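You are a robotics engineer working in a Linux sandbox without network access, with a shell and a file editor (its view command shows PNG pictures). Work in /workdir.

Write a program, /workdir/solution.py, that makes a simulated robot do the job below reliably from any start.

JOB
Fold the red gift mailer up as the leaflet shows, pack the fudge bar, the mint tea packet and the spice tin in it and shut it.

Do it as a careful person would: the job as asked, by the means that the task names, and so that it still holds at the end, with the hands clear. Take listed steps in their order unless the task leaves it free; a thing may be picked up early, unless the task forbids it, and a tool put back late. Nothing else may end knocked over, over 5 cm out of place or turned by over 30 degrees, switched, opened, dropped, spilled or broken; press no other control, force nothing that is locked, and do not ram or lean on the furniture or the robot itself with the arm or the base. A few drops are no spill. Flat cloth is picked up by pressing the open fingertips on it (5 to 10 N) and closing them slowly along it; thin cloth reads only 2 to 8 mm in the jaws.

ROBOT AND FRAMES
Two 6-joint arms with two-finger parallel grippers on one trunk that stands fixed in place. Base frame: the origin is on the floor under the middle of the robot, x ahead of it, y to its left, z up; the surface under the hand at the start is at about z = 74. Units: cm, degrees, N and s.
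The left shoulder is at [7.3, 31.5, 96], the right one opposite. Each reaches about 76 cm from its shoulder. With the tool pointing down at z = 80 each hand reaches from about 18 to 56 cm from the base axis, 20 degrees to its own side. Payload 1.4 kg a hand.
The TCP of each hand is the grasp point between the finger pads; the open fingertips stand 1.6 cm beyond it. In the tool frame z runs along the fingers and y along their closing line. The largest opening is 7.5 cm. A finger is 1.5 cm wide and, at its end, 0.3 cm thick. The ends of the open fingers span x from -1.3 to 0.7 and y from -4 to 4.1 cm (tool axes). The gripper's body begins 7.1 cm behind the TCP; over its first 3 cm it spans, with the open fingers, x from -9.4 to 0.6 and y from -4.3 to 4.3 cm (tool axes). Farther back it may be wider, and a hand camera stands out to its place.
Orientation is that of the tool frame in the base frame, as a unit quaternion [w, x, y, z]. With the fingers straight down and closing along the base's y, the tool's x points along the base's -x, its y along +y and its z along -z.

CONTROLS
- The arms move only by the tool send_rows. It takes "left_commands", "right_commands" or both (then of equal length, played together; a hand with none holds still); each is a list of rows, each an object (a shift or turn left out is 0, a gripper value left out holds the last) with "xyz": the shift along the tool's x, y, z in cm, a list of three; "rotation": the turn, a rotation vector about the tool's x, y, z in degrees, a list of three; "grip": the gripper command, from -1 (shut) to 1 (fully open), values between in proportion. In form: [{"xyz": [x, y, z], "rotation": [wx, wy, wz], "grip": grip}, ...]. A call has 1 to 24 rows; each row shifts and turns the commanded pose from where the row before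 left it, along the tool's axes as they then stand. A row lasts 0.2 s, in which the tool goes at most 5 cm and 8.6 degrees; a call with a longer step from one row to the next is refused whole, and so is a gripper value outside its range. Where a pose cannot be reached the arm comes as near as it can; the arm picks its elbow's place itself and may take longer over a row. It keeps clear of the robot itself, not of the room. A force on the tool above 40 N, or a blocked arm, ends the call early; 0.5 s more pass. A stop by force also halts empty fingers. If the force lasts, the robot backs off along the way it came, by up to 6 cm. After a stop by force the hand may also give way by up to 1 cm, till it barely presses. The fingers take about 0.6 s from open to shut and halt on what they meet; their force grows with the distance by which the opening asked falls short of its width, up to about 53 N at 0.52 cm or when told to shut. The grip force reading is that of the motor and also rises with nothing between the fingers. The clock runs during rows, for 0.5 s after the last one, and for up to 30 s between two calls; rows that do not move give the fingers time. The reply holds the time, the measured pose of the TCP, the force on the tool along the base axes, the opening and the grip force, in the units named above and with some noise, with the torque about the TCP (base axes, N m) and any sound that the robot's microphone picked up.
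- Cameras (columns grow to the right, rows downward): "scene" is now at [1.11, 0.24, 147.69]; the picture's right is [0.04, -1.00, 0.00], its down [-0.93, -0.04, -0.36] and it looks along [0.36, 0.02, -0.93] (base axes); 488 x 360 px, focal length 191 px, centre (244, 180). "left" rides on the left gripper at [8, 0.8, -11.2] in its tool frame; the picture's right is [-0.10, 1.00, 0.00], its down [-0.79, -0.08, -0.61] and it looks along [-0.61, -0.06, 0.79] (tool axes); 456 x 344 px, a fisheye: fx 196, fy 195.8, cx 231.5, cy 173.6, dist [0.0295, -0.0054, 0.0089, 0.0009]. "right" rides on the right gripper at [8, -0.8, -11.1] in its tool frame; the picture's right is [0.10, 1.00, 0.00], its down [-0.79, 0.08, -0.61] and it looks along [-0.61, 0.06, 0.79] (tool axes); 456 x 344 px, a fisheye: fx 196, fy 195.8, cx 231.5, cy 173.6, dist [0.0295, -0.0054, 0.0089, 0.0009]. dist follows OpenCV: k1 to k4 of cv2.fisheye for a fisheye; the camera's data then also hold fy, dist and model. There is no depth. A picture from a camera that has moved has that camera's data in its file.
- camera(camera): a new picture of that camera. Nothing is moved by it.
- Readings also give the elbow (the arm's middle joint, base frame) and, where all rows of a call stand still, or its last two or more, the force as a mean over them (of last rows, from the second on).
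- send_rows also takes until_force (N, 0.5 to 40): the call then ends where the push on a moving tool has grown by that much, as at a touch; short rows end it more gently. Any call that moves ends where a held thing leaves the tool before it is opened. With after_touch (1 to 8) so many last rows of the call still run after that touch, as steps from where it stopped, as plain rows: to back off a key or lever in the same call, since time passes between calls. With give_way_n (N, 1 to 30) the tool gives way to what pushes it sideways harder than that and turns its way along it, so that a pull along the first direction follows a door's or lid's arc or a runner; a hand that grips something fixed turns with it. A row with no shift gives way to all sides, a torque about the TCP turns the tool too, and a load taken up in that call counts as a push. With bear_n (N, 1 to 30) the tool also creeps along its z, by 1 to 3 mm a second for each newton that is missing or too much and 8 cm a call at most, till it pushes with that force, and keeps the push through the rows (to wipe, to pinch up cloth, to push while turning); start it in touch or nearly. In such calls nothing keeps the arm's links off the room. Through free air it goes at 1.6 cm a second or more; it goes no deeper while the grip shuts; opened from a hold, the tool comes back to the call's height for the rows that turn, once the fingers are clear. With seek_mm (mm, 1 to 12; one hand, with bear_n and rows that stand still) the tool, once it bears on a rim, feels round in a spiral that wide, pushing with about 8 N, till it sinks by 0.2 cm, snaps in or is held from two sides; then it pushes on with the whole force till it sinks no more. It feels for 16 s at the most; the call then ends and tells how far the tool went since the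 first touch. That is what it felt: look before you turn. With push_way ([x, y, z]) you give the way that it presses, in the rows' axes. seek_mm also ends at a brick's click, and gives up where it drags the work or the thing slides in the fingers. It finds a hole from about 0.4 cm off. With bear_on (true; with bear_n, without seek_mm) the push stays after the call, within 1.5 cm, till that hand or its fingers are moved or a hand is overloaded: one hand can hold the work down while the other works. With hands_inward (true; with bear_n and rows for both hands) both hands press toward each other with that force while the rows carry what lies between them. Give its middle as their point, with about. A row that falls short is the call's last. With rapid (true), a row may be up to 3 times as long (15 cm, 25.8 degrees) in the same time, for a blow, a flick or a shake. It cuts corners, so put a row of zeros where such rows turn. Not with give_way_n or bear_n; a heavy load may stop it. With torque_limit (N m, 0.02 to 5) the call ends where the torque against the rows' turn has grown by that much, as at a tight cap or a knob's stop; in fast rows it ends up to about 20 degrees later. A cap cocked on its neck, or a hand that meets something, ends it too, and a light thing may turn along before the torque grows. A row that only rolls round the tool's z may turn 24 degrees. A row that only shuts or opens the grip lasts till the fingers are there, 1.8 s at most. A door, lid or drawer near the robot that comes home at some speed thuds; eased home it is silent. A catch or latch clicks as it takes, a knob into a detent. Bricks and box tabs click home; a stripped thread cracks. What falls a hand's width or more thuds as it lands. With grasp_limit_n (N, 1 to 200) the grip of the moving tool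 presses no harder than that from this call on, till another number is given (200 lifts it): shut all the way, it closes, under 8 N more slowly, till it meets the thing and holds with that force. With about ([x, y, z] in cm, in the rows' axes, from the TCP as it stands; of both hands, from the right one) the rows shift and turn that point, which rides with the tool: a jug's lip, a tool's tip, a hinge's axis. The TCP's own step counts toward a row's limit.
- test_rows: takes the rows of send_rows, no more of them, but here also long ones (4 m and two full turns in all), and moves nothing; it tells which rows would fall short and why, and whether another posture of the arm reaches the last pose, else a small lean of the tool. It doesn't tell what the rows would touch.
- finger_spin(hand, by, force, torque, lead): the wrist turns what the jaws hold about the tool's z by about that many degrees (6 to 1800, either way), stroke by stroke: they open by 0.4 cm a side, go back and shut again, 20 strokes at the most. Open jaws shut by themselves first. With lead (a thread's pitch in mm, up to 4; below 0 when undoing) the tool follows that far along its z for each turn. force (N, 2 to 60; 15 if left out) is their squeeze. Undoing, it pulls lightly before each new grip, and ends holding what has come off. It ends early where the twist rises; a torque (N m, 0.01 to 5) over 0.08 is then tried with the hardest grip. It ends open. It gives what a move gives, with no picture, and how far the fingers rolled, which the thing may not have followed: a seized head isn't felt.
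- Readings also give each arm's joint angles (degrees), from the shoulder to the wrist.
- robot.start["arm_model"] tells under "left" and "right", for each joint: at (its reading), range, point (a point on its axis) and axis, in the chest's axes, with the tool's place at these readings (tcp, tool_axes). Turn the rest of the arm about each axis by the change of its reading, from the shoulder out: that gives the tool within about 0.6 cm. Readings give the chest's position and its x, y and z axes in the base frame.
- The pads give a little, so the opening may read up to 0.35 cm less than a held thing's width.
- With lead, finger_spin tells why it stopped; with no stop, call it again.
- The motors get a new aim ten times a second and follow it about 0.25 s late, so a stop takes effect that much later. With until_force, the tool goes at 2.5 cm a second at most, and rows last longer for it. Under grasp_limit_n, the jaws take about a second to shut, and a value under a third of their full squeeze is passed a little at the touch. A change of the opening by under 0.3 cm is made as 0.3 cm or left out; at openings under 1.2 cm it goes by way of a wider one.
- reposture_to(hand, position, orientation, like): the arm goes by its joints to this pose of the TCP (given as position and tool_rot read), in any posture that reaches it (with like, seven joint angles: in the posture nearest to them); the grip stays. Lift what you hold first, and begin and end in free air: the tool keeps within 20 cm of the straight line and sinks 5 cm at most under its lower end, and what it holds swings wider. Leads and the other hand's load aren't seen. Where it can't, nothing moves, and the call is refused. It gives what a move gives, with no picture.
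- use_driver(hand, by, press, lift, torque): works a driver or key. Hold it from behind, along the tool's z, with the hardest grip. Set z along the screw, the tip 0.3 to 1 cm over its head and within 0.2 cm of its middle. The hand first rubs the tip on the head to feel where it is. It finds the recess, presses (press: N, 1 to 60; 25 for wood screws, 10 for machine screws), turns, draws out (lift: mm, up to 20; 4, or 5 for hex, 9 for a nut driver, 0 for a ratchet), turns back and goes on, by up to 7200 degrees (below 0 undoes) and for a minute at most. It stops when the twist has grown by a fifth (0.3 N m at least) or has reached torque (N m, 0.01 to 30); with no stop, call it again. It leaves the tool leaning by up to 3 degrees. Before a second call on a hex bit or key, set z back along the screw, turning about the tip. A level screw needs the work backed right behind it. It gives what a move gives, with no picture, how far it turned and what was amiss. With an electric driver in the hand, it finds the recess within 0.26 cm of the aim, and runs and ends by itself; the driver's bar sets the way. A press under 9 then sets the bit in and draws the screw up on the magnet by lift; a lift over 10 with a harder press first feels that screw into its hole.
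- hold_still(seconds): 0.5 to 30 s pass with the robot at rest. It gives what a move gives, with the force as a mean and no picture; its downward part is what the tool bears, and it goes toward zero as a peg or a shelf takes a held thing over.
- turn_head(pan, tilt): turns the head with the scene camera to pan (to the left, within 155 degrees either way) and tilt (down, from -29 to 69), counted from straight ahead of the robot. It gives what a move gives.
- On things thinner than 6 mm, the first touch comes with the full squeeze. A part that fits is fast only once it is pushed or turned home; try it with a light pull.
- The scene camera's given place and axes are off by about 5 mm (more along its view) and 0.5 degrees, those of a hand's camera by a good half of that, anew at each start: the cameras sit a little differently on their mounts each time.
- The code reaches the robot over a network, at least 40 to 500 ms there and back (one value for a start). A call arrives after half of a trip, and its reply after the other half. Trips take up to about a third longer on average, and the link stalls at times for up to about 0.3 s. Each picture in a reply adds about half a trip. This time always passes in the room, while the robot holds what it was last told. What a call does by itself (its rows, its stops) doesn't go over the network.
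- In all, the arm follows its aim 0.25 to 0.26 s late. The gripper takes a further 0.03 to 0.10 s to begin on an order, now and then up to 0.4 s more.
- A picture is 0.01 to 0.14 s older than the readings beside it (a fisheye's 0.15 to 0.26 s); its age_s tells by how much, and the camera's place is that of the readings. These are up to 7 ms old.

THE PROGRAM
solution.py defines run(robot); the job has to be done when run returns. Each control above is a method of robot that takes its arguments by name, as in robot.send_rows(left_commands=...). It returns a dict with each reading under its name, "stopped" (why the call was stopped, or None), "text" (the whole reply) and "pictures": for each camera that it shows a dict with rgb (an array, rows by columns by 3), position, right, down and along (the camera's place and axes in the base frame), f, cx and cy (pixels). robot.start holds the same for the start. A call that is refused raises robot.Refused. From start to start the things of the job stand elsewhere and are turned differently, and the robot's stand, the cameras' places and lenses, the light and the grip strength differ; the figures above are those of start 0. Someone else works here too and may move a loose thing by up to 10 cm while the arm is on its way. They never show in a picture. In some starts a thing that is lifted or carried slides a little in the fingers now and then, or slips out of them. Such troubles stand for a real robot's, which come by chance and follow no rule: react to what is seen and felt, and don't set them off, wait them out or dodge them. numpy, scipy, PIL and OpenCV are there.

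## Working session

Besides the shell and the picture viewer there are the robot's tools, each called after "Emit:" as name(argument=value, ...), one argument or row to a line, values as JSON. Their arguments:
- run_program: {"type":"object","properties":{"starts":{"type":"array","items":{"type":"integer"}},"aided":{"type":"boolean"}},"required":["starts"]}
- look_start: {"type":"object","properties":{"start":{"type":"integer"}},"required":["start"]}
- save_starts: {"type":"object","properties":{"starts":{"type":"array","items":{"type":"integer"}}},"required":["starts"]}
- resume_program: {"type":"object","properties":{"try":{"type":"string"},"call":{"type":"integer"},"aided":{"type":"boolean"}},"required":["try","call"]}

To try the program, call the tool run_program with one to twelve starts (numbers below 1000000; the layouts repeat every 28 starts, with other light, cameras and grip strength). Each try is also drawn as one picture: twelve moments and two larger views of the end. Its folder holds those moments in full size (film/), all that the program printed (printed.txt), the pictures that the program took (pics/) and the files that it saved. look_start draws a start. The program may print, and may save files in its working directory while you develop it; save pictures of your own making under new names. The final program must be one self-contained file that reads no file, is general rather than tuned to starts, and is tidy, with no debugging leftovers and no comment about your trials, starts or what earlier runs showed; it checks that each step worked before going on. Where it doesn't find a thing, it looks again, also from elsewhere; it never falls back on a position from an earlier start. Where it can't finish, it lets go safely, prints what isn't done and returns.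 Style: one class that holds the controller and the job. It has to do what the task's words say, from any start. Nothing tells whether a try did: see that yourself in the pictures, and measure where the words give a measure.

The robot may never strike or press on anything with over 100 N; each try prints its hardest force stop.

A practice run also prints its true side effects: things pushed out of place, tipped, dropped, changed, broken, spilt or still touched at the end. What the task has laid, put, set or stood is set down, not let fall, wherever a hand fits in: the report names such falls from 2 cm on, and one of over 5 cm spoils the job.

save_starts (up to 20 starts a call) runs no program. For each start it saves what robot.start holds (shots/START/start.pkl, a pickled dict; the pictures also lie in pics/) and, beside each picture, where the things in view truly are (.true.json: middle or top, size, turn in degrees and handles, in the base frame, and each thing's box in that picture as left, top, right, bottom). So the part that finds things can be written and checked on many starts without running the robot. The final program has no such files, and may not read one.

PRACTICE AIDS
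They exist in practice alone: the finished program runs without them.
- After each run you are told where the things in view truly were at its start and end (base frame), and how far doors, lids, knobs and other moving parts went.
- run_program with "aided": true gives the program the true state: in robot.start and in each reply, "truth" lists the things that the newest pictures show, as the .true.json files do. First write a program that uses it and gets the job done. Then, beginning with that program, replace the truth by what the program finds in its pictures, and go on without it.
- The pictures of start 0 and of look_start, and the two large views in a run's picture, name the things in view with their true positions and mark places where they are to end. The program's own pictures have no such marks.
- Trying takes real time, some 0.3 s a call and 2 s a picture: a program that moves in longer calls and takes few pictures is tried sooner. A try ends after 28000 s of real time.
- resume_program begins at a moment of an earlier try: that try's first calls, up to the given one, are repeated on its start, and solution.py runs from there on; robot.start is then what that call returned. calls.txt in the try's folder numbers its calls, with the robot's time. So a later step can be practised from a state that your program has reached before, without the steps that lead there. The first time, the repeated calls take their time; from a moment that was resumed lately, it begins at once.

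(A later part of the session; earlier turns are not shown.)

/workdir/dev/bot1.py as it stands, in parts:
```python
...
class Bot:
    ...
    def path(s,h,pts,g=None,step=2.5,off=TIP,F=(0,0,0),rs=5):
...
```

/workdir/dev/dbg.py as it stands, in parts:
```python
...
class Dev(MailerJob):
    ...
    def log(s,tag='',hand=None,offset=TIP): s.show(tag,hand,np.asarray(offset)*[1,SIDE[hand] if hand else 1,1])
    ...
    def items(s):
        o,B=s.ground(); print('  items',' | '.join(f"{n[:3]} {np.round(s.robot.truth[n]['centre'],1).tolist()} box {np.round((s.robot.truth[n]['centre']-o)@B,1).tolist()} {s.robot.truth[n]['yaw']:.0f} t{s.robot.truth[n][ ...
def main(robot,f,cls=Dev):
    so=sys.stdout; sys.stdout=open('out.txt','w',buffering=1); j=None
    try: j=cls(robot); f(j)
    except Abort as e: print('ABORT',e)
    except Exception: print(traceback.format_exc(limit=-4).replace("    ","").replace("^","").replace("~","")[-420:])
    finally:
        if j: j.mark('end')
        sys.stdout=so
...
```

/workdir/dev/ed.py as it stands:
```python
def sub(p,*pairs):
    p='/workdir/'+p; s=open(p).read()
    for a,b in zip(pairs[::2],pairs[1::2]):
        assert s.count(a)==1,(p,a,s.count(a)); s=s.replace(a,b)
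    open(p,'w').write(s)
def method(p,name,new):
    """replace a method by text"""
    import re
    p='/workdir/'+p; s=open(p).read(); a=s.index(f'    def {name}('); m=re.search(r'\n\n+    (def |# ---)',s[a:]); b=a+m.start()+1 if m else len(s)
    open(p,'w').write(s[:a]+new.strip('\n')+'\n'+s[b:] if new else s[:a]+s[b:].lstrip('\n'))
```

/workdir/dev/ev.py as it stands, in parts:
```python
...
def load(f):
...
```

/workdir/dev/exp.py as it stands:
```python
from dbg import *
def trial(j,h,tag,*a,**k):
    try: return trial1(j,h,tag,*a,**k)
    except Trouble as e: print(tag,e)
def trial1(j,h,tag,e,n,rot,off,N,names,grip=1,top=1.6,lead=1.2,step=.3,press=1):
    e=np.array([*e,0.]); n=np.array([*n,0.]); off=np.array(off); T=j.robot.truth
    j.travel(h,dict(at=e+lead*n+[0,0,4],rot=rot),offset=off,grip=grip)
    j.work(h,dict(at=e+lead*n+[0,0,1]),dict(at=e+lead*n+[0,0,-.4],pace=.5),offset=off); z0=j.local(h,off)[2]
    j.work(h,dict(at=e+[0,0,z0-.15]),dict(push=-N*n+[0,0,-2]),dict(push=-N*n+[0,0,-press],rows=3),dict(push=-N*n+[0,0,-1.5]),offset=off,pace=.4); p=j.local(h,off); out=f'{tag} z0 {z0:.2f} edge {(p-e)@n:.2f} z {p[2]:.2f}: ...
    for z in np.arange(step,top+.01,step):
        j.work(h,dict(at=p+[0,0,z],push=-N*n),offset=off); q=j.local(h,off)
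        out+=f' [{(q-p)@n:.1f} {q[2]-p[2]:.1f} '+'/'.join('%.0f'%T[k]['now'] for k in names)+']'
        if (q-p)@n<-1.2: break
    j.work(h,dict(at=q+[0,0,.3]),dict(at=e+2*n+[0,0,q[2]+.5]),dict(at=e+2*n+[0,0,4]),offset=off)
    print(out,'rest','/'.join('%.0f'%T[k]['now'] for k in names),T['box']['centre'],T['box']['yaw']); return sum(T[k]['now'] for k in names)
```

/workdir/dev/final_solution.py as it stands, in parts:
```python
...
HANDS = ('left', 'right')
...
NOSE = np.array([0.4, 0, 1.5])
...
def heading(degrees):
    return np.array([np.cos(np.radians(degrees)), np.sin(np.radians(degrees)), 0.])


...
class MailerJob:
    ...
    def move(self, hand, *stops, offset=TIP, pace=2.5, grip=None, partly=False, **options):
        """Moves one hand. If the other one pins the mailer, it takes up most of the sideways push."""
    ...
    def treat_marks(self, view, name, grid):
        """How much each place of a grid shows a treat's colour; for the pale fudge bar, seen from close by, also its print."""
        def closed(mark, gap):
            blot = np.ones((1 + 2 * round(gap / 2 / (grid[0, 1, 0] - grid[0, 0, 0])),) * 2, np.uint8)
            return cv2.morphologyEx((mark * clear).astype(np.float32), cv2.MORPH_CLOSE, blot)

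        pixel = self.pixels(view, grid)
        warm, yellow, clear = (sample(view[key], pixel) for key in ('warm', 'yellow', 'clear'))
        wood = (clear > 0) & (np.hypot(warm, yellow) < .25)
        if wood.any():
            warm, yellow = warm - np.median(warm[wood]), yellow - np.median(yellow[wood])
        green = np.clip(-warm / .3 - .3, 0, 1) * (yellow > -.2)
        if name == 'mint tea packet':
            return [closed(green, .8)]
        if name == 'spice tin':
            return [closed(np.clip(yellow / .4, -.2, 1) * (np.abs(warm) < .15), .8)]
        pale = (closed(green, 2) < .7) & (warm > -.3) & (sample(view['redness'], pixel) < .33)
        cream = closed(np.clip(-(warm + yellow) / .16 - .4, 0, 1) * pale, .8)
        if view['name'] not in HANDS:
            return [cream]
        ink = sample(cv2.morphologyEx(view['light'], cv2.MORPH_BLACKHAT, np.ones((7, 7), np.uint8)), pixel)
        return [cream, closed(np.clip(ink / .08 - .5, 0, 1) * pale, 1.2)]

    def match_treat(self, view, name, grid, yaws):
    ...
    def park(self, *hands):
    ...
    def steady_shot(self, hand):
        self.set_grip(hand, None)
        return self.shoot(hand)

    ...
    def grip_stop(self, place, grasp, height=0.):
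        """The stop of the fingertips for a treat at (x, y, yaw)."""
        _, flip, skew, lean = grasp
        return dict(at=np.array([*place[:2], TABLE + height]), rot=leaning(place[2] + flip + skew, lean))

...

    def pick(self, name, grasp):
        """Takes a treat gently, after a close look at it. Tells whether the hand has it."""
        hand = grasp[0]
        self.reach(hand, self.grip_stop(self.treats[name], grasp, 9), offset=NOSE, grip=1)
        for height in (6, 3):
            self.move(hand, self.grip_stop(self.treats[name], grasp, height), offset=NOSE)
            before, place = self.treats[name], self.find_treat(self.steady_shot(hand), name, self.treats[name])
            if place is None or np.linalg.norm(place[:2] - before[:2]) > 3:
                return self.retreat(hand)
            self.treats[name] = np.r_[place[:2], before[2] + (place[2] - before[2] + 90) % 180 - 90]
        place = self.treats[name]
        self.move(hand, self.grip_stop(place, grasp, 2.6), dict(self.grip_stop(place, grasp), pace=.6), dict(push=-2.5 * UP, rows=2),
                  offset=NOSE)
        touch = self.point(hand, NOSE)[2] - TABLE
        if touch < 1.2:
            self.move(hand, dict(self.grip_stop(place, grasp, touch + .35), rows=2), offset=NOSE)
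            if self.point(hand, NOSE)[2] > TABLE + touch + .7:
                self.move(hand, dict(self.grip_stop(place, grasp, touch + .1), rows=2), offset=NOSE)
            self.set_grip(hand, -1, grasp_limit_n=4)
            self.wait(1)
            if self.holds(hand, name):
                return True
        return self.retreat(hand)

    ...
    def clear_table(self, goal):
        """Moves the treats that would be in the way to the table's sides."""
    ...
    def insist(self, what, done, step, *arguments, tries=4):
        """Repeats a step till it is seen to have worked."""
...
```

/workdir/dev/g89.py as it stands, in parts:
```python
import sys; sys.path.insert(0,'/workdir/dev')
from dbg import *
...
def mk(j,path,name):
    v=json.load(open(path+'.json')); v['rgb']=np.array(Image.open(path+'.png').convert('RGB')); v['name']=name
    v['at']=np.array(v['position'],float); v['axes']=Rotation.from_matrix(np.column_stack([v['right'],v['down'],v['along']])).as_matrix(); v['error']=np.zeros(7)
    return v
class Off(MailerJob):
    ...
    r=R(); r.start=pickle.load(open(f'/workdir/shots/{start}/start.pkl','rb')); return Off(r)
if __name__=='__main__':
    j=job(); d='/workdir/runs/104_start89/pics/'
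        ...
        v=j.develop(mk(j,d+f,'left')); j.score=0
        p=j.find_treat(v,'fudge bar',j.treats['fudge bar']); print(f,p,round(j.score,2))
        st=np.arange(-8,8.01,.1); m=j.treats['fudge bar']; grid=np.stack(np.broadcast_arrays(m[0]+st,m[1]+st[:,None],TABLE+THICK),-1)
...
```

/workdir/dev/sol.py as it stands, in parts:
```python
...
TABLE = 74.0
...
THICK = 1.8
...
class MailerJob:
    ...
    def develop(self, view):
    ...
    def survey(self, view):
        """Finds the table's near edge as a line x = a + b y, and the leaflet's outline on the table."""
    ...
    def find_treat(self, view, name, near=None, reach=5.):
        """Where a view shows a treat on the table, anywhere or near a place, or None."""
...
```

View /workdir/d89.png

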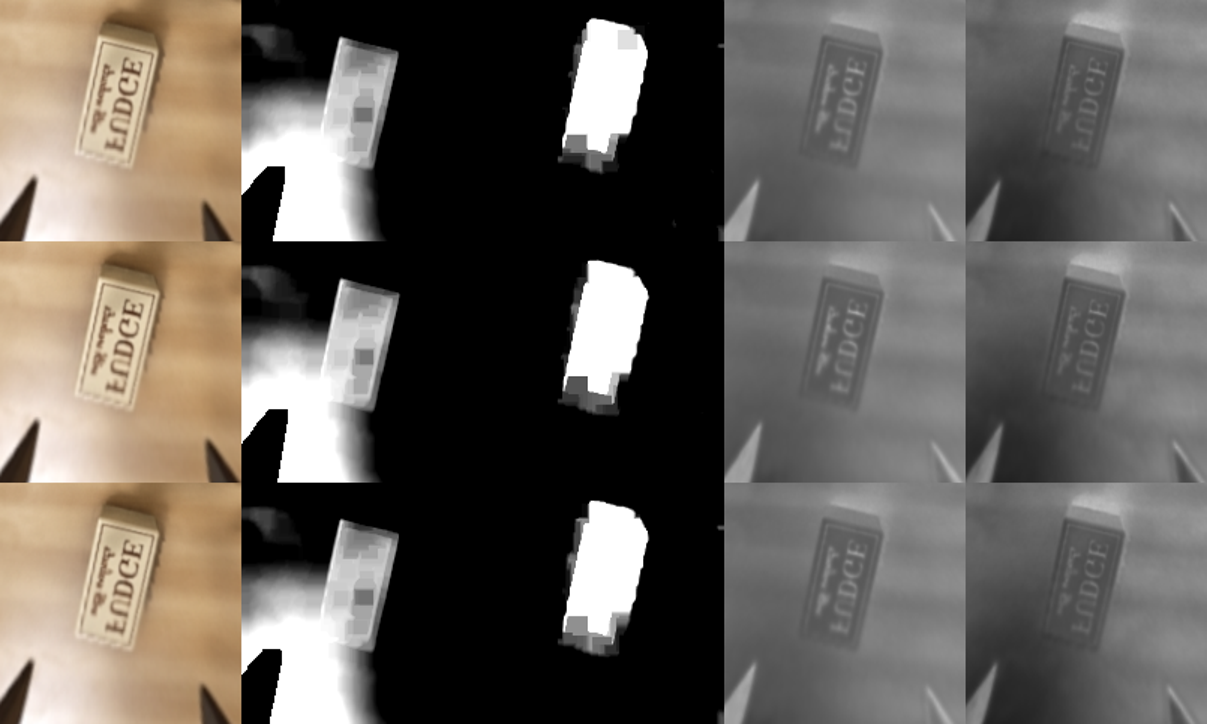

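```bash
cd /workdir; nproc; cat > dev/g90.py <<'E'
import sys; sys.path.insert(0,'/workdir/dev')
from g89 import *
from multiprocessing import Pool
cv2.setNumThreads(1)
class New(Off):
    gap=None
    def treat_marks(s,view,name,grid):
        m=Off.treat_marks(s,view,name,grid)
        if s.gap and len(m)==2:
            blot=np.ones((1+2*round(s.gap/2/(grid[0,1,0]-grid[0,0,0])),)*2,np.uint8)
            return [m[0]*cv2.dilate(m[1],blot),m[1]]
        return m
def one(d):
    class R: pass
    r=R(); r.start=pickle.load(open('/workdir/shots/89/start.pkl','rb')); j=New(r)
    fs=sorted(glob.glob(d+'/pics/*.png'),key=lambda f:int(os.path.basename(f).split('_')[0]))
    sc=[f for f in fs if 'scene' in f][1]; j.survey(j.develop(mk(j,sc[:-4],'scene'))); out=[]
    if '89' in d: fs=fs[:40]
    for f in fs:
        if 'scene' in f: continue
        v=mk(j,f[:-4],'left' if 'left' in f else 'right'); ray=v['axes']@[0,-.25,1]
        if ray[2]>-.2 or v['at'][2]>92: continue
        near=v['at']+ray*(TABLE+THICK-v['at'][2])/ray[2]; v=j.develop(v); res=[]
        for g in (None,1.,2.):
            j.gap=g; j.score=0; p=j.find_treat(v,'fudge bar',near); res.append((j.score,p))
        out.append((f,res))
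    return out
if __name__=='__main__':
    ds=sorted(glob.glob('/workdir/runs/10[34]_start*'))
    with Pool(4) as p: o=sum(p.map(one,ds),[])
    pickle.dump(o,open('/workdir/dev/g90.pkl','wb')); print(len(o))
    for f,res in o:
        if max(r[0] for r in res)>.25:
            print(f[14:].replace('/pics',''),' '.join(f'{r[0]:.2f}' for r in res),*[np.round(r[1]-res[0][1],1) if r[1] is not None and res[0][1] is not None else '-' for r in res[1:]])
E
time timeout 500 python3 dev/g90.py
```

```text
2
630
103_start76/279_right.png 0.31 0.39 0.35 - -
103_start76/305_right.png 0.31 0.31 0.33 - -
104_start84/054_left.png 0.60 0.61 0.60 [0.  0.1 0. ] [ 0.  -0.1  0. ]
104_start84/058_left.png 0.64 0.62 0.65 [0. 0. 0.] [0. 0. 0.]
104_start84/103_right.png 0.27 0.24 0.27 - -
104_start84/107_right.png 0.25 0.22 0.25 - -
104_start84/298_left.png 0.02 0.34 0.30 - -
104_start84/308_left.png 0.31 0.26 0.30 - -
104_start84/388_right.png 0.01 0.29 0.28 - -
104_start84/398_right.png 0.08 0.24 0.28 - -
104_start84/481_left.png 0.65 0.65 0.65 [0. 0. 0.] [0. 0. 0.]
104_start84/484_left.png 0.62 0.61 0.62 [0. 0. 0.] [0. 0. 0.]
104_start84/492_left.png 0.47 0.45 0.47 [ 1.3 -0.5 10.7] [ 1.1 -0.5 10.7]
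104_start84/549_right.png 0.24 0.28 0.24 - -
104_start85/080_left.png 0.65 0.65 0.65 [ 0.1 -0.1  0. ] [0. 0. 0.]
104_start85/084_left.png 0.67 0.68 0.67 [0. 0. 0.] [0. 0. 0.]
104_start85/326_right.png 0.00 0.33 0.00 - -
104_start85/341_right.png 0.01 0.30 0.01 - -
104_start85/352_right.png 0.00 0.28 0.00 - -
104_start85/441_left.png 0.03 0.34 0.28 - -
104_start85/451_left.png 0.04 0.26 0.24 - -
104_start85/541_left.png 0.62 0.62 0.62 [0. 0. 0.] [0. 0. 0.]
104_start85/544_left.png 0.65 0.65 0.65 [0. 0. 0.] [0. 0. 0.]
104_start85/552_left.png 0.47 0.46 0.46 [  0.9  -0.1 -15. ] [  0.8   0.  -15. ]
104_start85/600_right.png 0.28 0.30 0.29 - -
104_start86/058_left.png 0.58 0.58 0.58 [0. 0. 0.] [0. 0. 0.]
104_start86/077_left.png 0.64 0.64 0.64 [0. 0. 0.] [0. 0. 0.]
104_start86/081_left.png 0.58 0.58 0.58 [0. 0. 0.] [0. 0. 0.]
104_start86/289_left.png 0.02 0.34 0.29 - -
104_start86/380_right.png 0.00 0.26 0.23 - -
104_start86/390_right.png 0.31 0.28 0.30 - -
104_start86/473_left.png 0.62 0.62 0.62 [0. 0. 0.] [0. 0. 0.]
104_start86/476_left.png 0.62 0.61 0.63 [0. 0. 0.] [0. 0. 0.]
104_start86/484_left.png 0.47 0.44 0.45 [ 0.9 -0.5 17.1] [ 0.4  0.  -6.4]
104_start86/507_left.png 0.29 0.29 0.30 - -
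104_start86/532_right.png 0.29 0.29 0.30 - -
104_start87/059_left.png 0.46 0.44 0.46 [  0.    0.3 -10.7] [  0.    0.3 -10.7]
104_start87/126_right.png 0.26 0.26 0.26 - -
104_start87/398_left.png 0.06 0.28 0.29 - -
104_start87/418_left.png 0.02 0.26 0.25 - -
104_start87/428_left.png 0.26 0.23 0.26 - -
104_start87/457_right.png 0.26 0.14 0.19 - -
104_start87/512_left.png 0.66 0.66 0.66 [-0.1  0.2 -2.1] [ 0.   0.1 -2.1]
104_start87/515_left.png 0.71 0.70 0.71 [0. 0. 0.] [0. 0. 0.]
104_start87/523_left.png 0.48 0.49 0.48 [  0.8   0.7 -62.1] [  0.6   0.7 -62.1]
104_start87/571_right.png 0.29 0.29 0.30 - -
104_start88/059_right.png 0.27 0.22 0.25 - -
104_start88/082_left.png 0.57 0.58 0.57 [-0.3  0.1  0. ] [0. 0. 0.]
104_start88/085_left.png 0.59 0.59 0.59 [-0.1  0.   0. ] [0. 0. 0.]
104_start88/310_right.png 0.28 0.33 0.33 - -
104_start88/320_right.png 0.28 0.24 0.20 - -
104_start88/396_left.png 0.06 0.26 0.25 - -
104_start88/406_left.png 0.34 0.31 0.31 - -
104_start88/407_right.png 0.25 0.26 0.25 - -
104_start88/435_right.png 0.25 0.25 0.25 - -
104_start88/468_right.png 0.28 0.27 0.28 - -
104_start88/480_right.png 0.26 0.25 0.26 - -
104_start88/490_left.png 0.63 0.63 0.63 [0. 0. 0.] [0. 0. 0.]
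104_start88/493_left.png 0.54 0.53 0.54 [0. 0. 0.] [0. 0. 0.]
104_start88/501_left.png 0.45 0.35 0.39 - -
104_start88/548_right.png 0.30 0.28 0.30 - -
104_start88/589_left.png 0.25 0.20 0.26 - -
104_start88/598_left.png 0.29 0.16 0.26 - -
104_start89/055_left.png 0.41 0.55 0.52 [ 0.2 -0.6  0. ] [-0.1  0.6  6.4]
104_start89/066_left.png 0.43 0.56 0.52 [ 0.  -0.1  0. ] [-0.2  1.   4.3]
104_start89/077_left.png 0.42 0.55 0.52 [-0.2  0.6 -2.1] [-0.2  1.2  6.4]
104_start89/088_left.png 0.43 0.56 0.53 [0. 0. 0.] [-0.2  1.   4.3]
104_start89/098_left.png 0.42 0.55 0.51 [ 0.  -0.  -2.1] [-0.1  0.2  4.3]
104_start89/109_left.png 0.41 0.55 0.51 [0. 0. 0.] [-0.2  0.7  4.3]
104_start89/119_left.png 0.43 0.55 0.53 [-0.3  1.2  0. ] [-0.4  1.5  4.3]
104_start89/129_left.png 0.43 0.54 0.51 [-0.3  1.2 -2.1] [-0.4  1.4  4.3]
104_start90/076_right.png 0.23 0.25 0.26 - -
104_start90/100_left.png 0.63 0.62 0.63 [0. 0. 0.] [0. 0. 0.]
104_start90/104_left.png 0.61 0.59 0.62 [0. 0. 0.] [0. 0. 0.]
104_start90/121_left.png 0.70 0.70 0.71 [0.1 0.  0. ] [0. 0. 0.]
104_start90/124_left.png 0.79 0.77 0.79 [0. 0. 0.] [0. 0. 0.]
104_start90/344_left.png 0.25 0.23 0.26 - -
104_start90/349_left.png 0.25 0.24 0.26 - -
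104_start90/359_left.png 0.25 0.23 0.26 - -
104_start90/360_right.png 0.00 0.25 0.27 - -
104_start90/369_left.png 0.25 0.23 0.26 - -
104_start90/379_left.png 0.26 0.23 0.27 - -
104_start90/412_left.png 0.25 0.23 0.26 - -
104_start90/427_right.png 0.29 0.30 0.29 - -
104_start90/433_right.png 0.28 0.29 0.28 - -
104_start90/442_left.png 0.31 0.25 0.31 - -
104_start90/443_right.png 0.28 0.30 0.28 - -
104_start90/453_right.png 0.30 0.29 0.29 - -
104_start90/463_right.png 0.27 0.28 0.26 - -
104_start90/471_right.png 0.32 0.33 0.31 - -
104_start90/504_right.png 0.35 0.37 0.33 - -
104_start90/516_right.png 0.32 0.35 0.31 - -
104_start90/526_left.png 0.64 0.63 0.64 [0. 0. 0.] [0. 0. 0.]
104_start90/529_left.png 0.66 0.65 0.66 [0. 0. 0.] [0. 0. 0.]
104_start90/537_left.png 0.48 0.43 0.45 [1.7 0.1 4.3] [1.6 0.3 4.3]
104_start90/573_right.png 0.25 0.25 0.26 - -
104_start90/584_right.png 0.28 0.20 0.22 - -
104_start90/600_right.png 0.25 0.30 0.26 - -
104_start90/610_right.png 0.26 0.29 0.24 - -
104_start90/624_left.png 0.30 0.27 0.31 - -
104_start90/633_left.png 0.30 0.27 0.31 - -
104_start91/055_left.png 0.60 0.60 0.60 [ 0.  -0.1  2.1] [0. 0. 0.]
104_start91/058_left.png 0.63 0.64 0.64 [0. 0. 0.] [0. 0. 0.]
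104_start91/083_right.png 0.25 0.24 0.26 - -
104_start91/245_left.png 0.32 0.32 0.32 - -
104_start91/355_right.png 0.23 0.27 0.30 - -
104_start91/365_right.png 0.29 0.23 0.25 - -
104_start91/437_left.png 0.03 0.26 0.25 - -
104_start91/447_left.png 0.35 0.32 0.32 - -
104_start91/532_left.png 0.63 0.64 0.63 [0. 0. 0.] [0. 0. 0.]
104_start91/535_left.png 0.64 0.64 0.64 [-0.1  0.   0. ] [0. 0. 0.]
104_start91/543_left.png 0.43 0.50 0.51 [ 1.  -1.4 68.6] [ 0.8 -1.4 68.6]
104_start91/566_left.png 0.21 0.27 0.23 - -
104_start91/591_right.png 0.27 0.16 0.21 - -
104_start92/056_left.png 0.68 0.68 0.68 [-0.2  0.2  0. ] [0.1 0.  0. ]
104_start92/060_left.png 0.75 0.74 0.76 [0.  0.  2.1] [0. 0. 0.]
104_start92/374_right.png 0.22 0.25 0.29 - -
104_start92/560_left.png 0.40 0.40 0.40 - -
104_start92/569_left.png 0.63 0.63 0.63 [ 0.   0.  -2.1] [ 0.   0.  -2.1]
104_start92/572_left.png 0.66 0.66 0.67 [0.1 0.1 0. ] [0.1 0.1 0. ]
104_start92/580_left.png 0.50 0.46 0.48 [ 0.5 -0.3 15. ] [ 0.2 -0.1  0. ]
104_start92/627_right.png 0.31 0.28 0.31 - -
104_start93/056_left.png 0.60 0.61 0.61 [0. 0. 0.] [0. 0. 0.]
104_start93/059_left.png 0.53 0.56 0.55 [-0.1 -0.1  0. ] [-0.1  0.   2.1]
104_start93/086_left.png 0.31 0.32 0.31 - -
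104_start93/293_right.png 0.39 0.26 0.27 - -
104_start93/299_right.png 0.32 0.22 0.24 - -
104_start93/319_right.png 0.38 0.41 0.38 - -
104_start93/325_right.png 0.36 0.37 0.36 - -
104_start93/334_left.png 0.26 0.25 0.28 - -
104_start93/335_right.png 0.37 0.35 0.38 - -
104_start93/345_right.png 0.31 0.33 0.32 - -
104_start93/355_right.png 0.39 0.38 0.39 - -
104_start93/362_right.png 0.32 0.37 0.37 - -
104_start93/400_right.png 0.40 0.41 0.40 [0.  0.2 0. ] [0. 0. 0.]
104_start93/415_left.png 0.31 0.29 0.30 - -
104_start93/420_left.png 0.30 0.28 0.29 - -
104_start93/421_right.png 0.27 0.31 0.38 - -
104_start93/430_left.png 0.29 0.27 0.28 - -
104_start93/431_right.png 0.37 0.33 0.38 - -
104_start93/441_left.png 0.35 0.33 0.34 - -
104_start93/451_left.png 0.39 0.37 0.39 - -
104_start93/459_left.png 0.36 0.35 0.36 - -
104_start93/502_left.png 0.38 0.36 0.37 - -
104_start93/514_left.png 0.40 0.38 0.39 - -
104_start93/525_left.png 0.66 0.66 0.66 [0. 0. 0.] [0. 0. 0.]
104_start93/528_left.png 0.58 0.59 0.59 [0. 0. 0.] [0. 0. 0.]
104_start93/536_left.png 0.49 0.45 0.48 [0.2 0.  4.3] [0. 0. 0.]
104_start93/600_right.png 0.39 0.41 0.40 - -
104_start93/610_right.png 0.40 0.39 0.40 - -
104_start93/624_left.png 0.31 0.28 0.30 - -
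104_start93/633_left.png 0.31 0.28 0.30 - -
104_start93/665_right.png 0.29 0.36 0.35 - -
104_start94/291_left.png 0.09 0.29 0.26 - -
104_start94/301_left.png 0.27 0.23 0.26 - -
104_start94/376_right.png 0.25 0.31 0.33 - -
104_start94/388_right.png 0.32 0.30 0.32 - -
104_start94/470_left.png 0.62 0.63 0.63 [0. 0. 0.] [0.  0.1 0. ]
104_start94/473_left.png 0.54 0.60 0.57 [0.  0.  2.1] [0.  0.2 4.3]
104_start94/481_left.png 0.45 0.43 0.43 [ 0.8 -1.1 36.4] [0. 0. 0.]
104_start94/504_left.png 0.25 0.26 0.26 - -
104_start95/080_left.png 0.52 0.54 0.55 [ 0.5 -0.2 -8.6] [ 0.2 -0.2 -8.6]
104_start95/083_left.png 0.48 0.49 0.48 [0.1 0.1 2.1] [0. 0. 0.]
104_start95/283_right.png 0.29 0.28 0.29 - -
104_start95/354_left.png 0.03 0.37 0.02 - -
104_start95/364_left.png 0.24 0.27 0.29 - -
104_start95/448_left.png 0.59 0.59 0.59 [0. 0. 0.] [0. 0. 0.]
104_start95/451_left.png 0.62 0.61 0.62 [0. 0. 0.] [0. 0. 0.]
104_start95/459_left.png 0.47 0.44 0.47 [  0.9   0.  -23.6] [  0.7   0.  -23.6]
104_start95/482_left.png 0.20 0.29 0.29 - -
real	1m33.395s
user	3m1.445s
sys	0m0.835s
```

```bash
cd /workdir; grep -n "def heading" -A4 src/00_head.py; grep -n "def move" -A42 src/10_arm.py; cat dev/stub.py; cat dev/build.sh; cat dev/final.py
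```

```text
128:def heading(degrees):
129-    return np.array([np.cos(np.radians(degrees)), np.sin(np.radians(degrees)), 0.])
130-
131-
132-def aim(camera, out=0., back=0.):
166:    def move(self, hand, *stops, offset=TIP, pace=2.5, grip=None, partly=False, **options):
167-        """Moves one hand. If the other one pins the mailer, it takes up most of the sideways push."""
168-        routes, other = {hand: self.route(hand, stops, offset, pace, grip, partly)}, OTHER[hand]
169-        if other in self.pinned:
170-            press, point = self.pinned[other]
171-            routes[other] = [(self.goal[other], None, press - np.clip(.7 * row[2], -4, 4) * [1, 1, 0], point)
172-                             for row in routes[hand]]
173-        self.play(routes, **options)
174-
175-    def set_grip(self, hand, grip, **options):
176-        self.send([{hand: (*self.commanded[hand], grip)}], **options)
177-
178-    def posture(self, hand, at, rot, offset=TIP):
179-        """Joint angles for a tool pose with the elbow up, or None."""
180-        p = np.asarray(at, float) - rot @ offset
181-        wrist = p + rot @ [-4.4, 0, -17] - self.arms[hand]['points'][0]
182-        for roll in (0, 1.3, -1.3):
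183-            q, miss = self.solve(hand, p, rot, np.array([np.arctan2(wrist[1], wrist[0]), .5, 1.4, .9, 1.57, roll]))
184-            if miss < .05 and q[2] > .55:
185-                return q
186-        return None
187-
188-    def can_reach(self, hand, at, rot):
189-        """Whether the fingertips get to a place with room in the joints and clear of the robot's chest."""
190-        q = self.posture(hand, at, rot, NOSE)
191-        if q is None or np.abs(self.arms[hand]['limits'] - q[:, None]).min() < .06:
192-            return False
193-        p, rot, points, _ = self.chain(hand, q)
194-        parts = [(p + filled(hull) @ rot.T, 2.5) for hull in self.hand_hulls(7.5)] + [(points[3:], 6.5)]
195-        return all(np.linalg.norm(np.maximum(np.abs(part - CHEST[0]) - CHEST[1], 0), axis=1).min() > gap + self.clearance
196-                   for part, gap in parts)
197-
198-    def swing(self, hand, goals, grip=None):
199-        """Rows that take the arm by its joints through postures, in free air."""
200-        if hand in self.unsettled:
201-            self.anchor(hand)
202-        q, rows = self.goal[hand], []
203-        for goal in goals:
204-            poses = [self.chain(hand, q + (goal - q) * t)[:2] for t in np.linspace(0, 1, 6)]
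205-            length = max(max(np.linalg.norm(b[0] - a[0]) / 3.8, np.degrees(np.linalg.norm(turn_of(a[1].T @ b[1]))) / 7)
206-                         for a, b in zip(poses, poses[1:]))
207-            count = int(5 * length) + 1
208-            rows += [(q + (goal - q) * t, grip, np.zeros(3), TIP) for t in np.arange(1, count + 1) / count]
import sys; sys.path.insert(0,'/workdir/dev')
from exp import *
def job(j): j.do_job()
def run(robot): main(robot,job)
#!/bin/bash
cat /workdir/src/[0-9]*.py > /workdir/dev/sol.py
"""src -> final.py: drops the development lines"""
import glob,re,ast,sys
text=''.join(open(f).read().rstrip('\n')+'\n' for f in sorted(glob.glob('/workdir/src/[0-9]*.py')))
lines=[l for l in text.split('\n') if not re.match(r'\s*(self\.log\(|self\.score = |self\.plan_cost = |import sys$)',l)]
text='\n'.join(lines)
text=re.sub(r'\n+(    # -----)',r'\n\n\1',text)
tree=ast.parse(text)
assert 'self.log' not in text and 'sys.' not in text
# unused locals and methods
for f in ast.walk(tree):
    if isinstance(f,ast.FunctionDef):
        st={n.id for n in ast.walk(f) if isinstance(n,ast.Name) and isinstance(n.ctx,ast.Store)}|{a.arg for a in f.args.args}
        ld={n.id for n in ast.walk(f) if isinstance(n,ast.Name) and isinstance(n.ctx,ast.Load)}
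        if st-ld-{'_','self'}: print('unused in',f.name,st-ld-{'_','self'})
        if len(re.findall(r'\b'+f.name+r'\b',text))<2 and f.name not in('run','__init__'): print('never called',f.name)
for n in tree.body:
    if isinstance(n,ast.Assign):
        for t in n.targets:
            if isinstance(t,ast.Name) and len(re.findall(r'\b'+t.id+r'\b',text))<2: print('unused',t.id)
open('/workdir/dev/final_solution.py','w').write(text)
print(len(text.split('\n')),'lines, longest',max(map(len,text.split('\n'))))
```

```bash
cd /workdir; cp -r src v/src_104; python3 - <<'E'
import sys; sys.path.insert(0,'/workdir/dev')
from ed import *
sub('src/25_table.py',
"""        return [cream, closed(np.clip(ink / .08 - .5, 0, 1) * pale, 1.2)]
""",
"""        ink = closed(np.clip(ink / .08 - .5, 0, 1) * pale, 1.2)
        return [cream * cv2.dilate(ink, blot(1)), ink]
""")
sub('src/25_table.py',
"""        \"\"\"How much each place of a grid shows a treat's colour; for the pale fudge bar, seen from close by, also its print.\"\"\"
        def closed(mark, gap):
            blot = np.ones((1 + 2 * round(gap / 2 / (grid[0, 1, 0] - grid[0, 0, 0])),) * 2, np.uint8)
            return cv2.morphologyEx((mark * clear).astype(np.float32), cv2.MORPH_CLOSE, blot)
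""",
"""        \"\"\"How much each place of a grid shows a treat's colour.

        Glare on the table is as pale as the fudge bar, so from close by its print has to show as well.
        \"\"\"
        def blot(width):
            return np.ones((1 + 2 * round(width / 2 / (grid[0, 1, 0] - grid[0, 0, 0])),) * 2, np.uint8)

        def closed(mark, gap):
            return cv2.morphologyEx((mark * clear).astype(np.float32), cv2.MORPH_CLOSE, blot(gap))
""")
sub('src/50_pack.py',
"""    def pick(self, name, grasp):
""",
"""    def sight(self, name, grasp, height):
        \"\"\"Looks for a treat from over it and, failing that, from either side.\"\"\"
        (hand, flip, skew, _), place = grasp, self.treats[name]
        for aside in (0, 3, -3):
            self.move(hand, self.grip_stop(place + aside * heading(place[2] + flip + skew + 90), grasp, height), offset=NOSE)
            seen = self.find_treat(self.steady_shot(hand), name, place)
            self.log(f'{name} {np.round(place, 1)} seen {seen if seen is None else np.round(seen, 1)} {self.score:.2f} {grasp[2:]}')
            if seen is not None:
                return seen
        return None

    def pick(self, name, grasp):
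""")
sub('src/50_pack.py',
"""            self.move(hand, self.grip_stop(self.treats[name], grasp, height), offset=NOSE)
            before, place = self.treats[name], self.find_treat(self.steady_shot(hand), name, self.treats[name])
            self.log(f'{name} {np.round(before, 1)} seen {place if place is None else np.round(place, 1)} {self.score:.2f} {grasp[2:]}')
""",
"""            before, place = self.treats[name], self.sight(name, grasp, height)
""")
E
bash dev/build.sh; python3 dev/final.py; diff dev/final_solution.py v/final_104.py
cat > solution.py <<'E'
import sys; sys.path.insert(0,'/workdir/dev')
from exp import *
def job(j):
    new=j.treat_marks; find=j.find_treat
    def old(view,name,grid):
        m=new(view,name,grid)
        return [new(dict(view,name='scene'),name,grid)[0],m[1]] if False else m
    def both(view,name,*a):
        if name=='fudge bar' and view['name'] in HANDS:
            d=cv2.dilate; cv2.dilate=lambda m,k:np.ones_like(m)
            try: p=find(view,name,*a)
            finally: cv2.dilate=d
            print('old detector',p,round(j.score,3))
        return find(view,name,*a)
    j.find_treat=both
    j.insist('the blank is not found', lambda: j.blank_place, j.calibrate)
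    j.park(*HANDS); j.clear_table(j.blank_place); j.items()
def run(robot): main(robot,job)
E
```

```text
2060 lines, longest 137
856,862c856
<         """How much each place of a grid shows a treat's colour.
< 
<         Glare on the table is as pale as the fudge bar, so from close by its print has to show as well.
<         """
<         def blot(width):
<             return np.ones((1 + 2 * round(width / 2 / (grid[0, 1, 0] - grid[0, 0, 0])),) * 2, np.uint8)
< 
---
>         """How much each place of a grid shows a treat's colour; for the pale fudge bar, seen from close by, also its print."""
864c858,859
<             return cv2.morphologyEx((mark * clear).astype(np.float32), cv2.MORPH_CLOSE, blot(gap))
---
>             blot = np.ones((1 + 2 * round(gap / 2 / (grid[0, 1, 0] - grid[0, 0, 0])),) * 2, np.uint8)
>             return cv2.morphologyEx((mark * clear).astype(np.float32), cv2.MORPH_CLOSE, blot)
881,882c876
<         ink = closed(np.clip(ink / .08 - .5, 0, 1) * pale, 1.2)
<         return [cream * cv2.dilate(ink, blot(1)), ink]
---
>         return [cream, closed(np.clip(ink / .08 - .5, 0, 1) * pale, 1.2)]
1625,1634d1618
<     def sight(self, name, grasp, height):
<         """Looks for a treat from over it and, failing that, from either side."""
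<         (hand, flip, skew, _), place = grasp, self.treats[name]
<         for aside in (0, 3, -3):
<             self.move(hand, self.grip_stop(place + aside * heading(place[2] + flip + skew + 90), grasp, height), offset=NOSE)
<             seen = self.find_treat(self.steady_shot(hand), name, place)
<             if seen is not None:
<                 return seen
<         return None
< 
1640c1624,1625
<             before, place = self.treats[name], self.sight(name, grasp, height)
---
>             self.move(hand, self.grip_stop(self.treats[name], grasp, height), offset=NOSE)
>             before, place = self.treats[name], self.find_treat(self.steady_shot(hand), name, self.treats[name])
```

Emit:
run_program(
  starts=[89],
  aided=true,
)

```text
start 89: the program crashed; ended at 0 s after 0 calls; force stops 0; side effects: none; picture: runs/106_start89/film.png
truly, at the start (base frame, cm): red gift mailer middle [42.3, -3.7, 74.1], turned -69.0 degrees; fudge bar middle [47.4, 34.4, 74.9], turned -78.0 degrees; red gift mailer inside top [42.7, -3.5, 74.3], turned -69.0 degrees; mint tea packet middle [53.6, 23.7, 74.9], turned -162.0 degrees; spice tin middle [46.4, -38.4, 74.9], turned -138.0 degrees; red gift mailer front wall middle [33.6, -6.9, 74.1], turned to -0.0 degrees (shut 90.0, open 0.0); red gift mailer right front ear middle [37.8, -17.7, 74.1], turned to -0.0 degrees (shut 90.0, open 0.0); red gift mailer left front ear middle [29.7, 3.9, 74.1], turned to -0.0 degrees (shut 90.0, open 0.0); red gift mailer right outer wall middle [46.9, -15.8, 74.1], turned to -0.0 degrees (shut 90.0, open 0.0); red gift mailer right wall top middle [48.3, -19.6, 74.1], turned to 0.0 degrees (shut 90.0, open 0.0); red gift mailer left outer wall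 middle [37.7, 8.5, 74.1], turned to -0.0 degrees (shut 90.0, open 0.0); red gift mailer right inner wall middle [49.6, -23.2, 74.1], turned to 0.0 degrees (shut 90.0, open 0.0); red gift mailer back wall middle [51.0, -0.4, 74.1], turned to -0.0 degrees (shut 90.0, open 0.0); red gift mailer right back ear middle [54.9, -11.2, 74.1], turned to 0.0 degrees (shut 90.0, open 0.0); red gift mailer left wall top middle [36.3, 12.2, 74.1], turned to 0.0 degrees (shut 90.0, open 0.0); red gift mailer left back ear middle [46.8, 10.3, 74.1], turned to 0.0 degrees (shut 90.0, open 0.0)
truly, at the end (base frame, cm): red gift mailer middle [42.3, -3.7, 74.1], turned -69.0 degrees; fudge bar middle [47.4, 34.4, 74.9], turned -78.0 degrees; red gift mailer inside top [42.7, -3.5, 74.3], turned -69.0 degrees; mint tea packet middle [53.6, 23.7, 74.9], turned -162.0 degrees; spice tin middle [46.4, -38.4, 74.9], turned -138.0 degrees; red gift mailer front wall middle [33.6, -6.9, 74.1], turned to -0.0 degrees (shut 90.0, open 0.0); red gift mailer right front ear middle [37.8, -17.7, 74.1], turned to -0.0 degrees (shut 90.0, open 0.0); red gift mailer left front ear middle [29.7, 3.9, 74.1], turned to -0.0 degrees (shut 90.0, open 0.0); red gift mailer right outer wall middle [46.9, -15.8, 74.1], turned to -0.0 degrees (shut 90.0, open 0.0); red gift mailer right wall top middle [48.3, -19.6, 74.1], turned to 0.0 degrees (shut 90.0, open 0.0); red gift mailer left outer wall middle [37.7, 8.5, 74.1], turned to -0.0 degrees (shut 90.0, open 0.0); red gift mailer right inner wall middle [49.6, -23.2, 74.1], turned to 0.0 degrees (shut 90.0, open 0.0); red gift mailer back wall middle [51.0, -0.4, 74.1], turned to -0.0 degrees (shut 90.0, open 0.0); red gift mailer right back ear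 middle [54.9, -11.2, 74.1], turned to 0.0 degrees (shut 90.0, open 0.0); red gift mailer left wall top middle [36.3, 12.2, 74.1], turned to 0.0 degrees (shut 90.0, open 0.0); red gift mailer left back ear middle [46.8, 10.3, 74.1], turned to 0.0 degrees (shut 90.0, open 0.0)
truly, parts that move: red gift mailer front wall turns from 90 (shut) to 0 (open) degrees: -0 at the start, -0 to -0 on the way, -0 at the end; red gift mailer right front ear turns from 90 (shut) to 0 (open) degrees: -0 at the start, -0 to -0 on the way, -0 at the end; red gift mailer left front ear turns from 90 (shut) to 0 (open) degrees: -0 at the start, -0 to -0 on the way, -0 at the end; red gift mailer right outer wall turns from 90 (shut) to 0 (open) degrees: -0 at the start, -0 to -0 on the way, -0 at the end; red gift mailer right wall top turns from 90 (shut) to 0 (open) degrees: 0 at the start, 0 to 0 on the way, 0 at the end; red gift mailer left outer wall turns from 90 (shut) to 0 (open) degrees: -0 at the start, -0 to -0 on the way, -0 at the end; red gift mailer right inner wall turns from 90 (shut) to 0 (open) degrees: 0 at the start, 0 to 0 on the way, 0 at the end; red gift mailer back wall turns from 90 (shut) to 0 (open) degrees: -0 at the start, -0 to -0 on the way, -0 at the end
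Traceback (most recent call last):
  File "solution.py", line 18, in run
    def run(robot): main(robot,job)
                    ~~~~^^^^^^^^^^^
  File "/workdir/dev/dbg.py", line 119, in main
    if j: j.mark('end')
          ~~~~~~^^^^^^^
  File "/workdir/dev/dbg.py", line 49, in mark
    pickle.dump(dict(state=st,n=s.robot.n,truth=s.robot.truth),open(f'm_{name}.pkl','wb')); print(f'== {name} call {s.robot.n} t={s.reading["time"]}')
    ~~~~~~~~~~~^^^^^^^^^^^^^^^^^^^^^^^^^^^^^^^^^^^^^^^^^^^^^^^^^^^^^^^^^^^^^^^^^^^^^^^^^^^
AttributeError: Can't get local object 'job.<locals>.both'
```

```bash
cd /workdir; cp v/final_104.py solution.py; d=$(ls -d runs/105_*); cut -c1-170 $d/out.txt | tail -40
```

```text
ls: cannot access 'runs/105_*': No such file or directory
cut: /out.txt: No such file or directory
```

```bash
cd /workdir; cat > solution.py <<'E'
import sys; sys.path.insert(0,'/workdir/dev')
from exp import *
class Both(Dev):
    def find_treat(s,view,name,*a):
        if name=='fudge bar' and view['name'] in HANDS:
            d=cv2.dilate; cv2.dilate=lambda m,k:np.ones_like(m)
            try: p=Dev.find_treat(s,view,name,*a)
            finally: cv2.dilate=d
            print('old detector',p,round(s.score,3))
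        return Dev.find_treat(s,view,name,*a)
def job(j):
    j.insist('the blank is not found', lambda: j.blank_place, j.calibrate)
    j.park(*HANDS); j.clear_table(j.blank_place); j.items()
def run(robot): main(robot,job,Both)
E
```

```text
(no output)
```

Emit:
run_program(
  starts=[89],
  aided=true,
)

```text
start 89: the program ran to its end; ended at 135 s after 84 calls; force stops 0; side effects: none; picture: runs/107_start89/film.png
truly, at the start (base frame, cm): red gift mailer middle [42.3, -3.7, 74.1], turned -69.0 degrees; fudge bar middle [47.4, 34.4, 74.9], turned -78.0 degrees; red gift mailer inside top [42.7, -3.5, 74.3], turned -69.0 degrees; mint tea packet middle [53.6, 23.7, 74.9], turned -162.0 degrees; spice tin middle [46.4, -38.4, 74.9], turned -138.0 degrees; red gift mailer front wall middle [33.6, -6.9, 74.1], turned to -0.0 degrees (shut 90.0, open 0.0); red gift mailer right front ear middle [37.8, -17.7, 74.1], turned to -0.0 degrees (shut 90.0, open 0.0); red gift mailer left front ear middle [29.7, 3.9, 74.1], turned to -0.0 degrees (shut 90.0, open 0.0); red gift mailer right outer wall middle [46.9, -15.8, 74.1], turned to -0.0 degrees (shut 90.0, open 0.0); red gift mailer right wall top middle [48.3, -19.6, 74.1], turned to 0.0 degrees (shut 90.0, open 0.0); red gift mailer left outer wall middle [37.7, 8.5, 74.1], turned to -0.0 degrees (shut 90.0, open 0.0); red gift mailer right inner wall middle [49.6, -23.2, 74.1], turned to 0.0 degrees (shut 90.0, open 0.0); red gift mailer back wall middle [51.0, -0.4, 74.1], turned to -0.0 degrees (shut 90.0, open 0.0); red gift mailer right back ear middle [54.9, -11.2, 74.1], turned to 0.0 degrees (shut 90.0, open 0.0); red gift mailer left wall top middle [36.3, 12.2,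 74.1], turned to 0.0 degrees (shut 90.0, open 0.0); red gift mailer left back ear middle [46.8, 10.3, 74.1], turned to 0.0 degrees (shut 90.0, open 0.0)
truly, at the end (base frame, cm): red gift mailer middle [42.3, -3.7, 74.1], turned -69.0 degrees; fudge bar middle [50.9, 38.0, 74.9], turned -170.0 degrees; red gift mailer inside top [42.7, -3.5, 74.3], turned -69.0 degrees; mint tea packet middle [38.5, 41.9, 74.9], turned -156.0 degrees; spice tin middle [46.4, -38.4, 74.9], turned -138.0 degrees; red gift mailer right front ear middle [37.8, -17.7, 74.1], turned to -0.0 degrees (shut 90.0, open 0.0); red gift mailer left inner wall middle [35.0, 15.9, 74.1], turned to 0.0 degrees (shut 90.0, open 0.0); red gift mailer right inner wall middle [49.6, -23.2, 74.1], turned to 0.0 degrees (shut 90.0, open 0.0); red gift mailer right wall top middle [48.3, -19.6, 74.1], turned to 0.0 degrees (shut 90.0, open 0.0); red gift mailer left wall top middle [36.3, 12.2, 74.1], turned to 0.0 degrees (shut 90.0, open 0.0); red gift mailer right outer wall middle [46.9, -15.8, 74.1], turned to -0.0 degrees (shut 90.0, open 0.0); red gift mailer left outer wall middle [37.7, 8.5, 74.1], turned to -0.0 degrees (shut 90.0, open 0.0); red gift mailer left back ear middle [46.8, 10.3, 74.1], turned to 0.0 degrees (shut 90.0, open 0.0); red gift mailer front wall middle [33.6, -6.9, 74.1], turned to -0.0 degrees (shut 90.0, open 0.0); red gift mailer left front ear middle [29.7, 3.9, 74.1], turned to -0.0 degrees (shut 90.0, open 0.0); red gift mailer left lid wing middle [55.7, 13.0, 74.1], turned to 0.0 degrees (shut 90.0, open 0.0)
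truly, parts that move: red gift mailer front wall turns from 90 (shut) to 0 (open) degrees: -0 at the start, -0 to -0 on the way, -0 at the end; red gift mailer right front ear turns from 90 (shut) to 0 (open) degrees: -0 at the start, -0 to -0 on the way, -0 at the end; red gift mailer left front ear turns from 90 (shut) to 0 (open) degrees: -0 at the start, -0 to -0 on the way, -0 at the end; red gift mailer right outer wall turns from 90 (shut) to 0 (open) degrees: -0 at the start, -0 to -0 on the way, -0 at the end; red gift mailer right wall top turns from 90 (shut) to 0 (open) degrees: 0 at the start, 0 to 0 on the way, 0 at the end; red gift mailer left outer wall turns from 90 (shut) to 0 (open) degrees: -0 at the start, -0 to -0 on the way, -0 at the end; red gift mailer right inner wall turns from 90 (shut) to 0 (open) degrees: 0 at the start, 0 to 0 on the way, 0 at the end; red gift mailer back wall turns from 90 (shut) to 0 (open) degrees: -0 at the start, -0 to -0 on the way, -0 at the end
```

```bash
cd /workdir; cp v/final_104.py solution.py; d=$(ls -dt runs/*_start89 | head -1); echo $d; cut -c1-170 $d/out.txt | tail -40
```

```text
runs/107_start89
0 >> the blank is not found | 42.3,-3.7,74.1 -69 t0 
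== 000 call 0 t=0.0
36 calibrated 0.98 | 42.3,-3.7,74.1 -69 t0 
bias [-0.7   0.65  0.9 ] edge [24.25 -0.02] place (np.complex128(39+0j), np.float64(-1.5707963267948966))
old detector None 0.337
48 fudge bar [46.8 35.7 97.5] seen [ 46.1  35.9 103.9] 0.49 (0, 28) | 42.3,-3.7,74.1 -69 t0 
old detector None 0.296
51 fudge bar [ 46.1  35.9 103.9] seen [ 46.3  35.1 103.9] 0.54 (0, 28) | 42.3,-3.7,74.1 -69 t0 
55 gripped 4.12 6.6 0.1 d -33.8,18.2,0.4 at -33.7,18.0,0.4 F 1,2,0 | 42.3,-3.7,74.1 -69 t0 
57 set d -36.2,22.8,0.4 at -36.4,22.3,0.2 F 1,-1,6 | 42.3,-3.7,74.1 -69 t0 
70 mint tea packet [52.8 24.6 20.4] seen [53.  25.  18.2] 0.81 (0, 28) | 42.3,-3.7,74.1 -69 t0 
73 mint tea packet [53.  25.  18.2] seen [53.2 24.7 16.1] 0.72 (0, 28) | 42.3,-3.7,74.1 -69 t0 
77 gripped 4.8 6.8 -0.0 d -21.6,20.8,0.3 at -21.8,20.6,0.2 F 1,3,0 | 42.3,-3.7,74.1 -69 t0 
79 set d -44.4,13.3,0.4 at -44.5,12.9,0.2 F 1,-0,5 | 42.3,-3.7,74.1 -69 t0 
  items fud [50.9, 38.0, 74.9] box [-34.8, 23.6, 0.9] -170 t0 | min [38.5, 41.9, 74.9] box [-43.0, 13.5, 0.9] -156 t0 | spi [46.4, -38.4, 74.9] box [34.7, -8.5, 0.9] -138
== end call 84 t=134.8
```

```bash
cd /workdir; grep -v -E "^[0-9]+ [0-9.]+ s (send_rows|camera|turn_head|hold_still)$" runs/104_start92/calls.txt | head; tail -2 runs/104_start92/calls.txt; ls runs/104_start92 runs/104_start92/film; cp dev/final_solution.py v/final_108.py; cp dev/final_solution.py solution.py; python3 -c "import ast;ast.parse(open('solution.py').read())"; grep -n -i -E "start [0-9]|trial|open\(|pickle|workdir|truth" solution.py
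```

```text
367 802.6 s reposture_to
372 811.8 s reposture_to
664 1372.9 s reposture_to
675 1392.3 s camera
676 1396.3 s send_rows
runs/104_start92:
calls.txt
film
film.png
pics
printed.txt
solution.py

runs/104_start92/film:
00_0s.png
01_236s.png
02_443s.png
03_590s.png
04_769s.png
05_884s.png
06_988s.png
07_1135s.png
08_1201s.png
09_1253s.png
10_1305s.png
11_1397s.png
727:            trial = x.copy()
728:            trial[5] += np.radians(change)
729:            shape = (self.cast(*self.unfold(trial)[:2], at, rays)[0] >= 0).reshape(97, 97).astype(np.float32)
733:                trial[:2] = grid[row, column, :2]
734:                best = scores[row, column], trial
925:        """Whether a treat that a view shows at a place lies in the box, in truth."""
```

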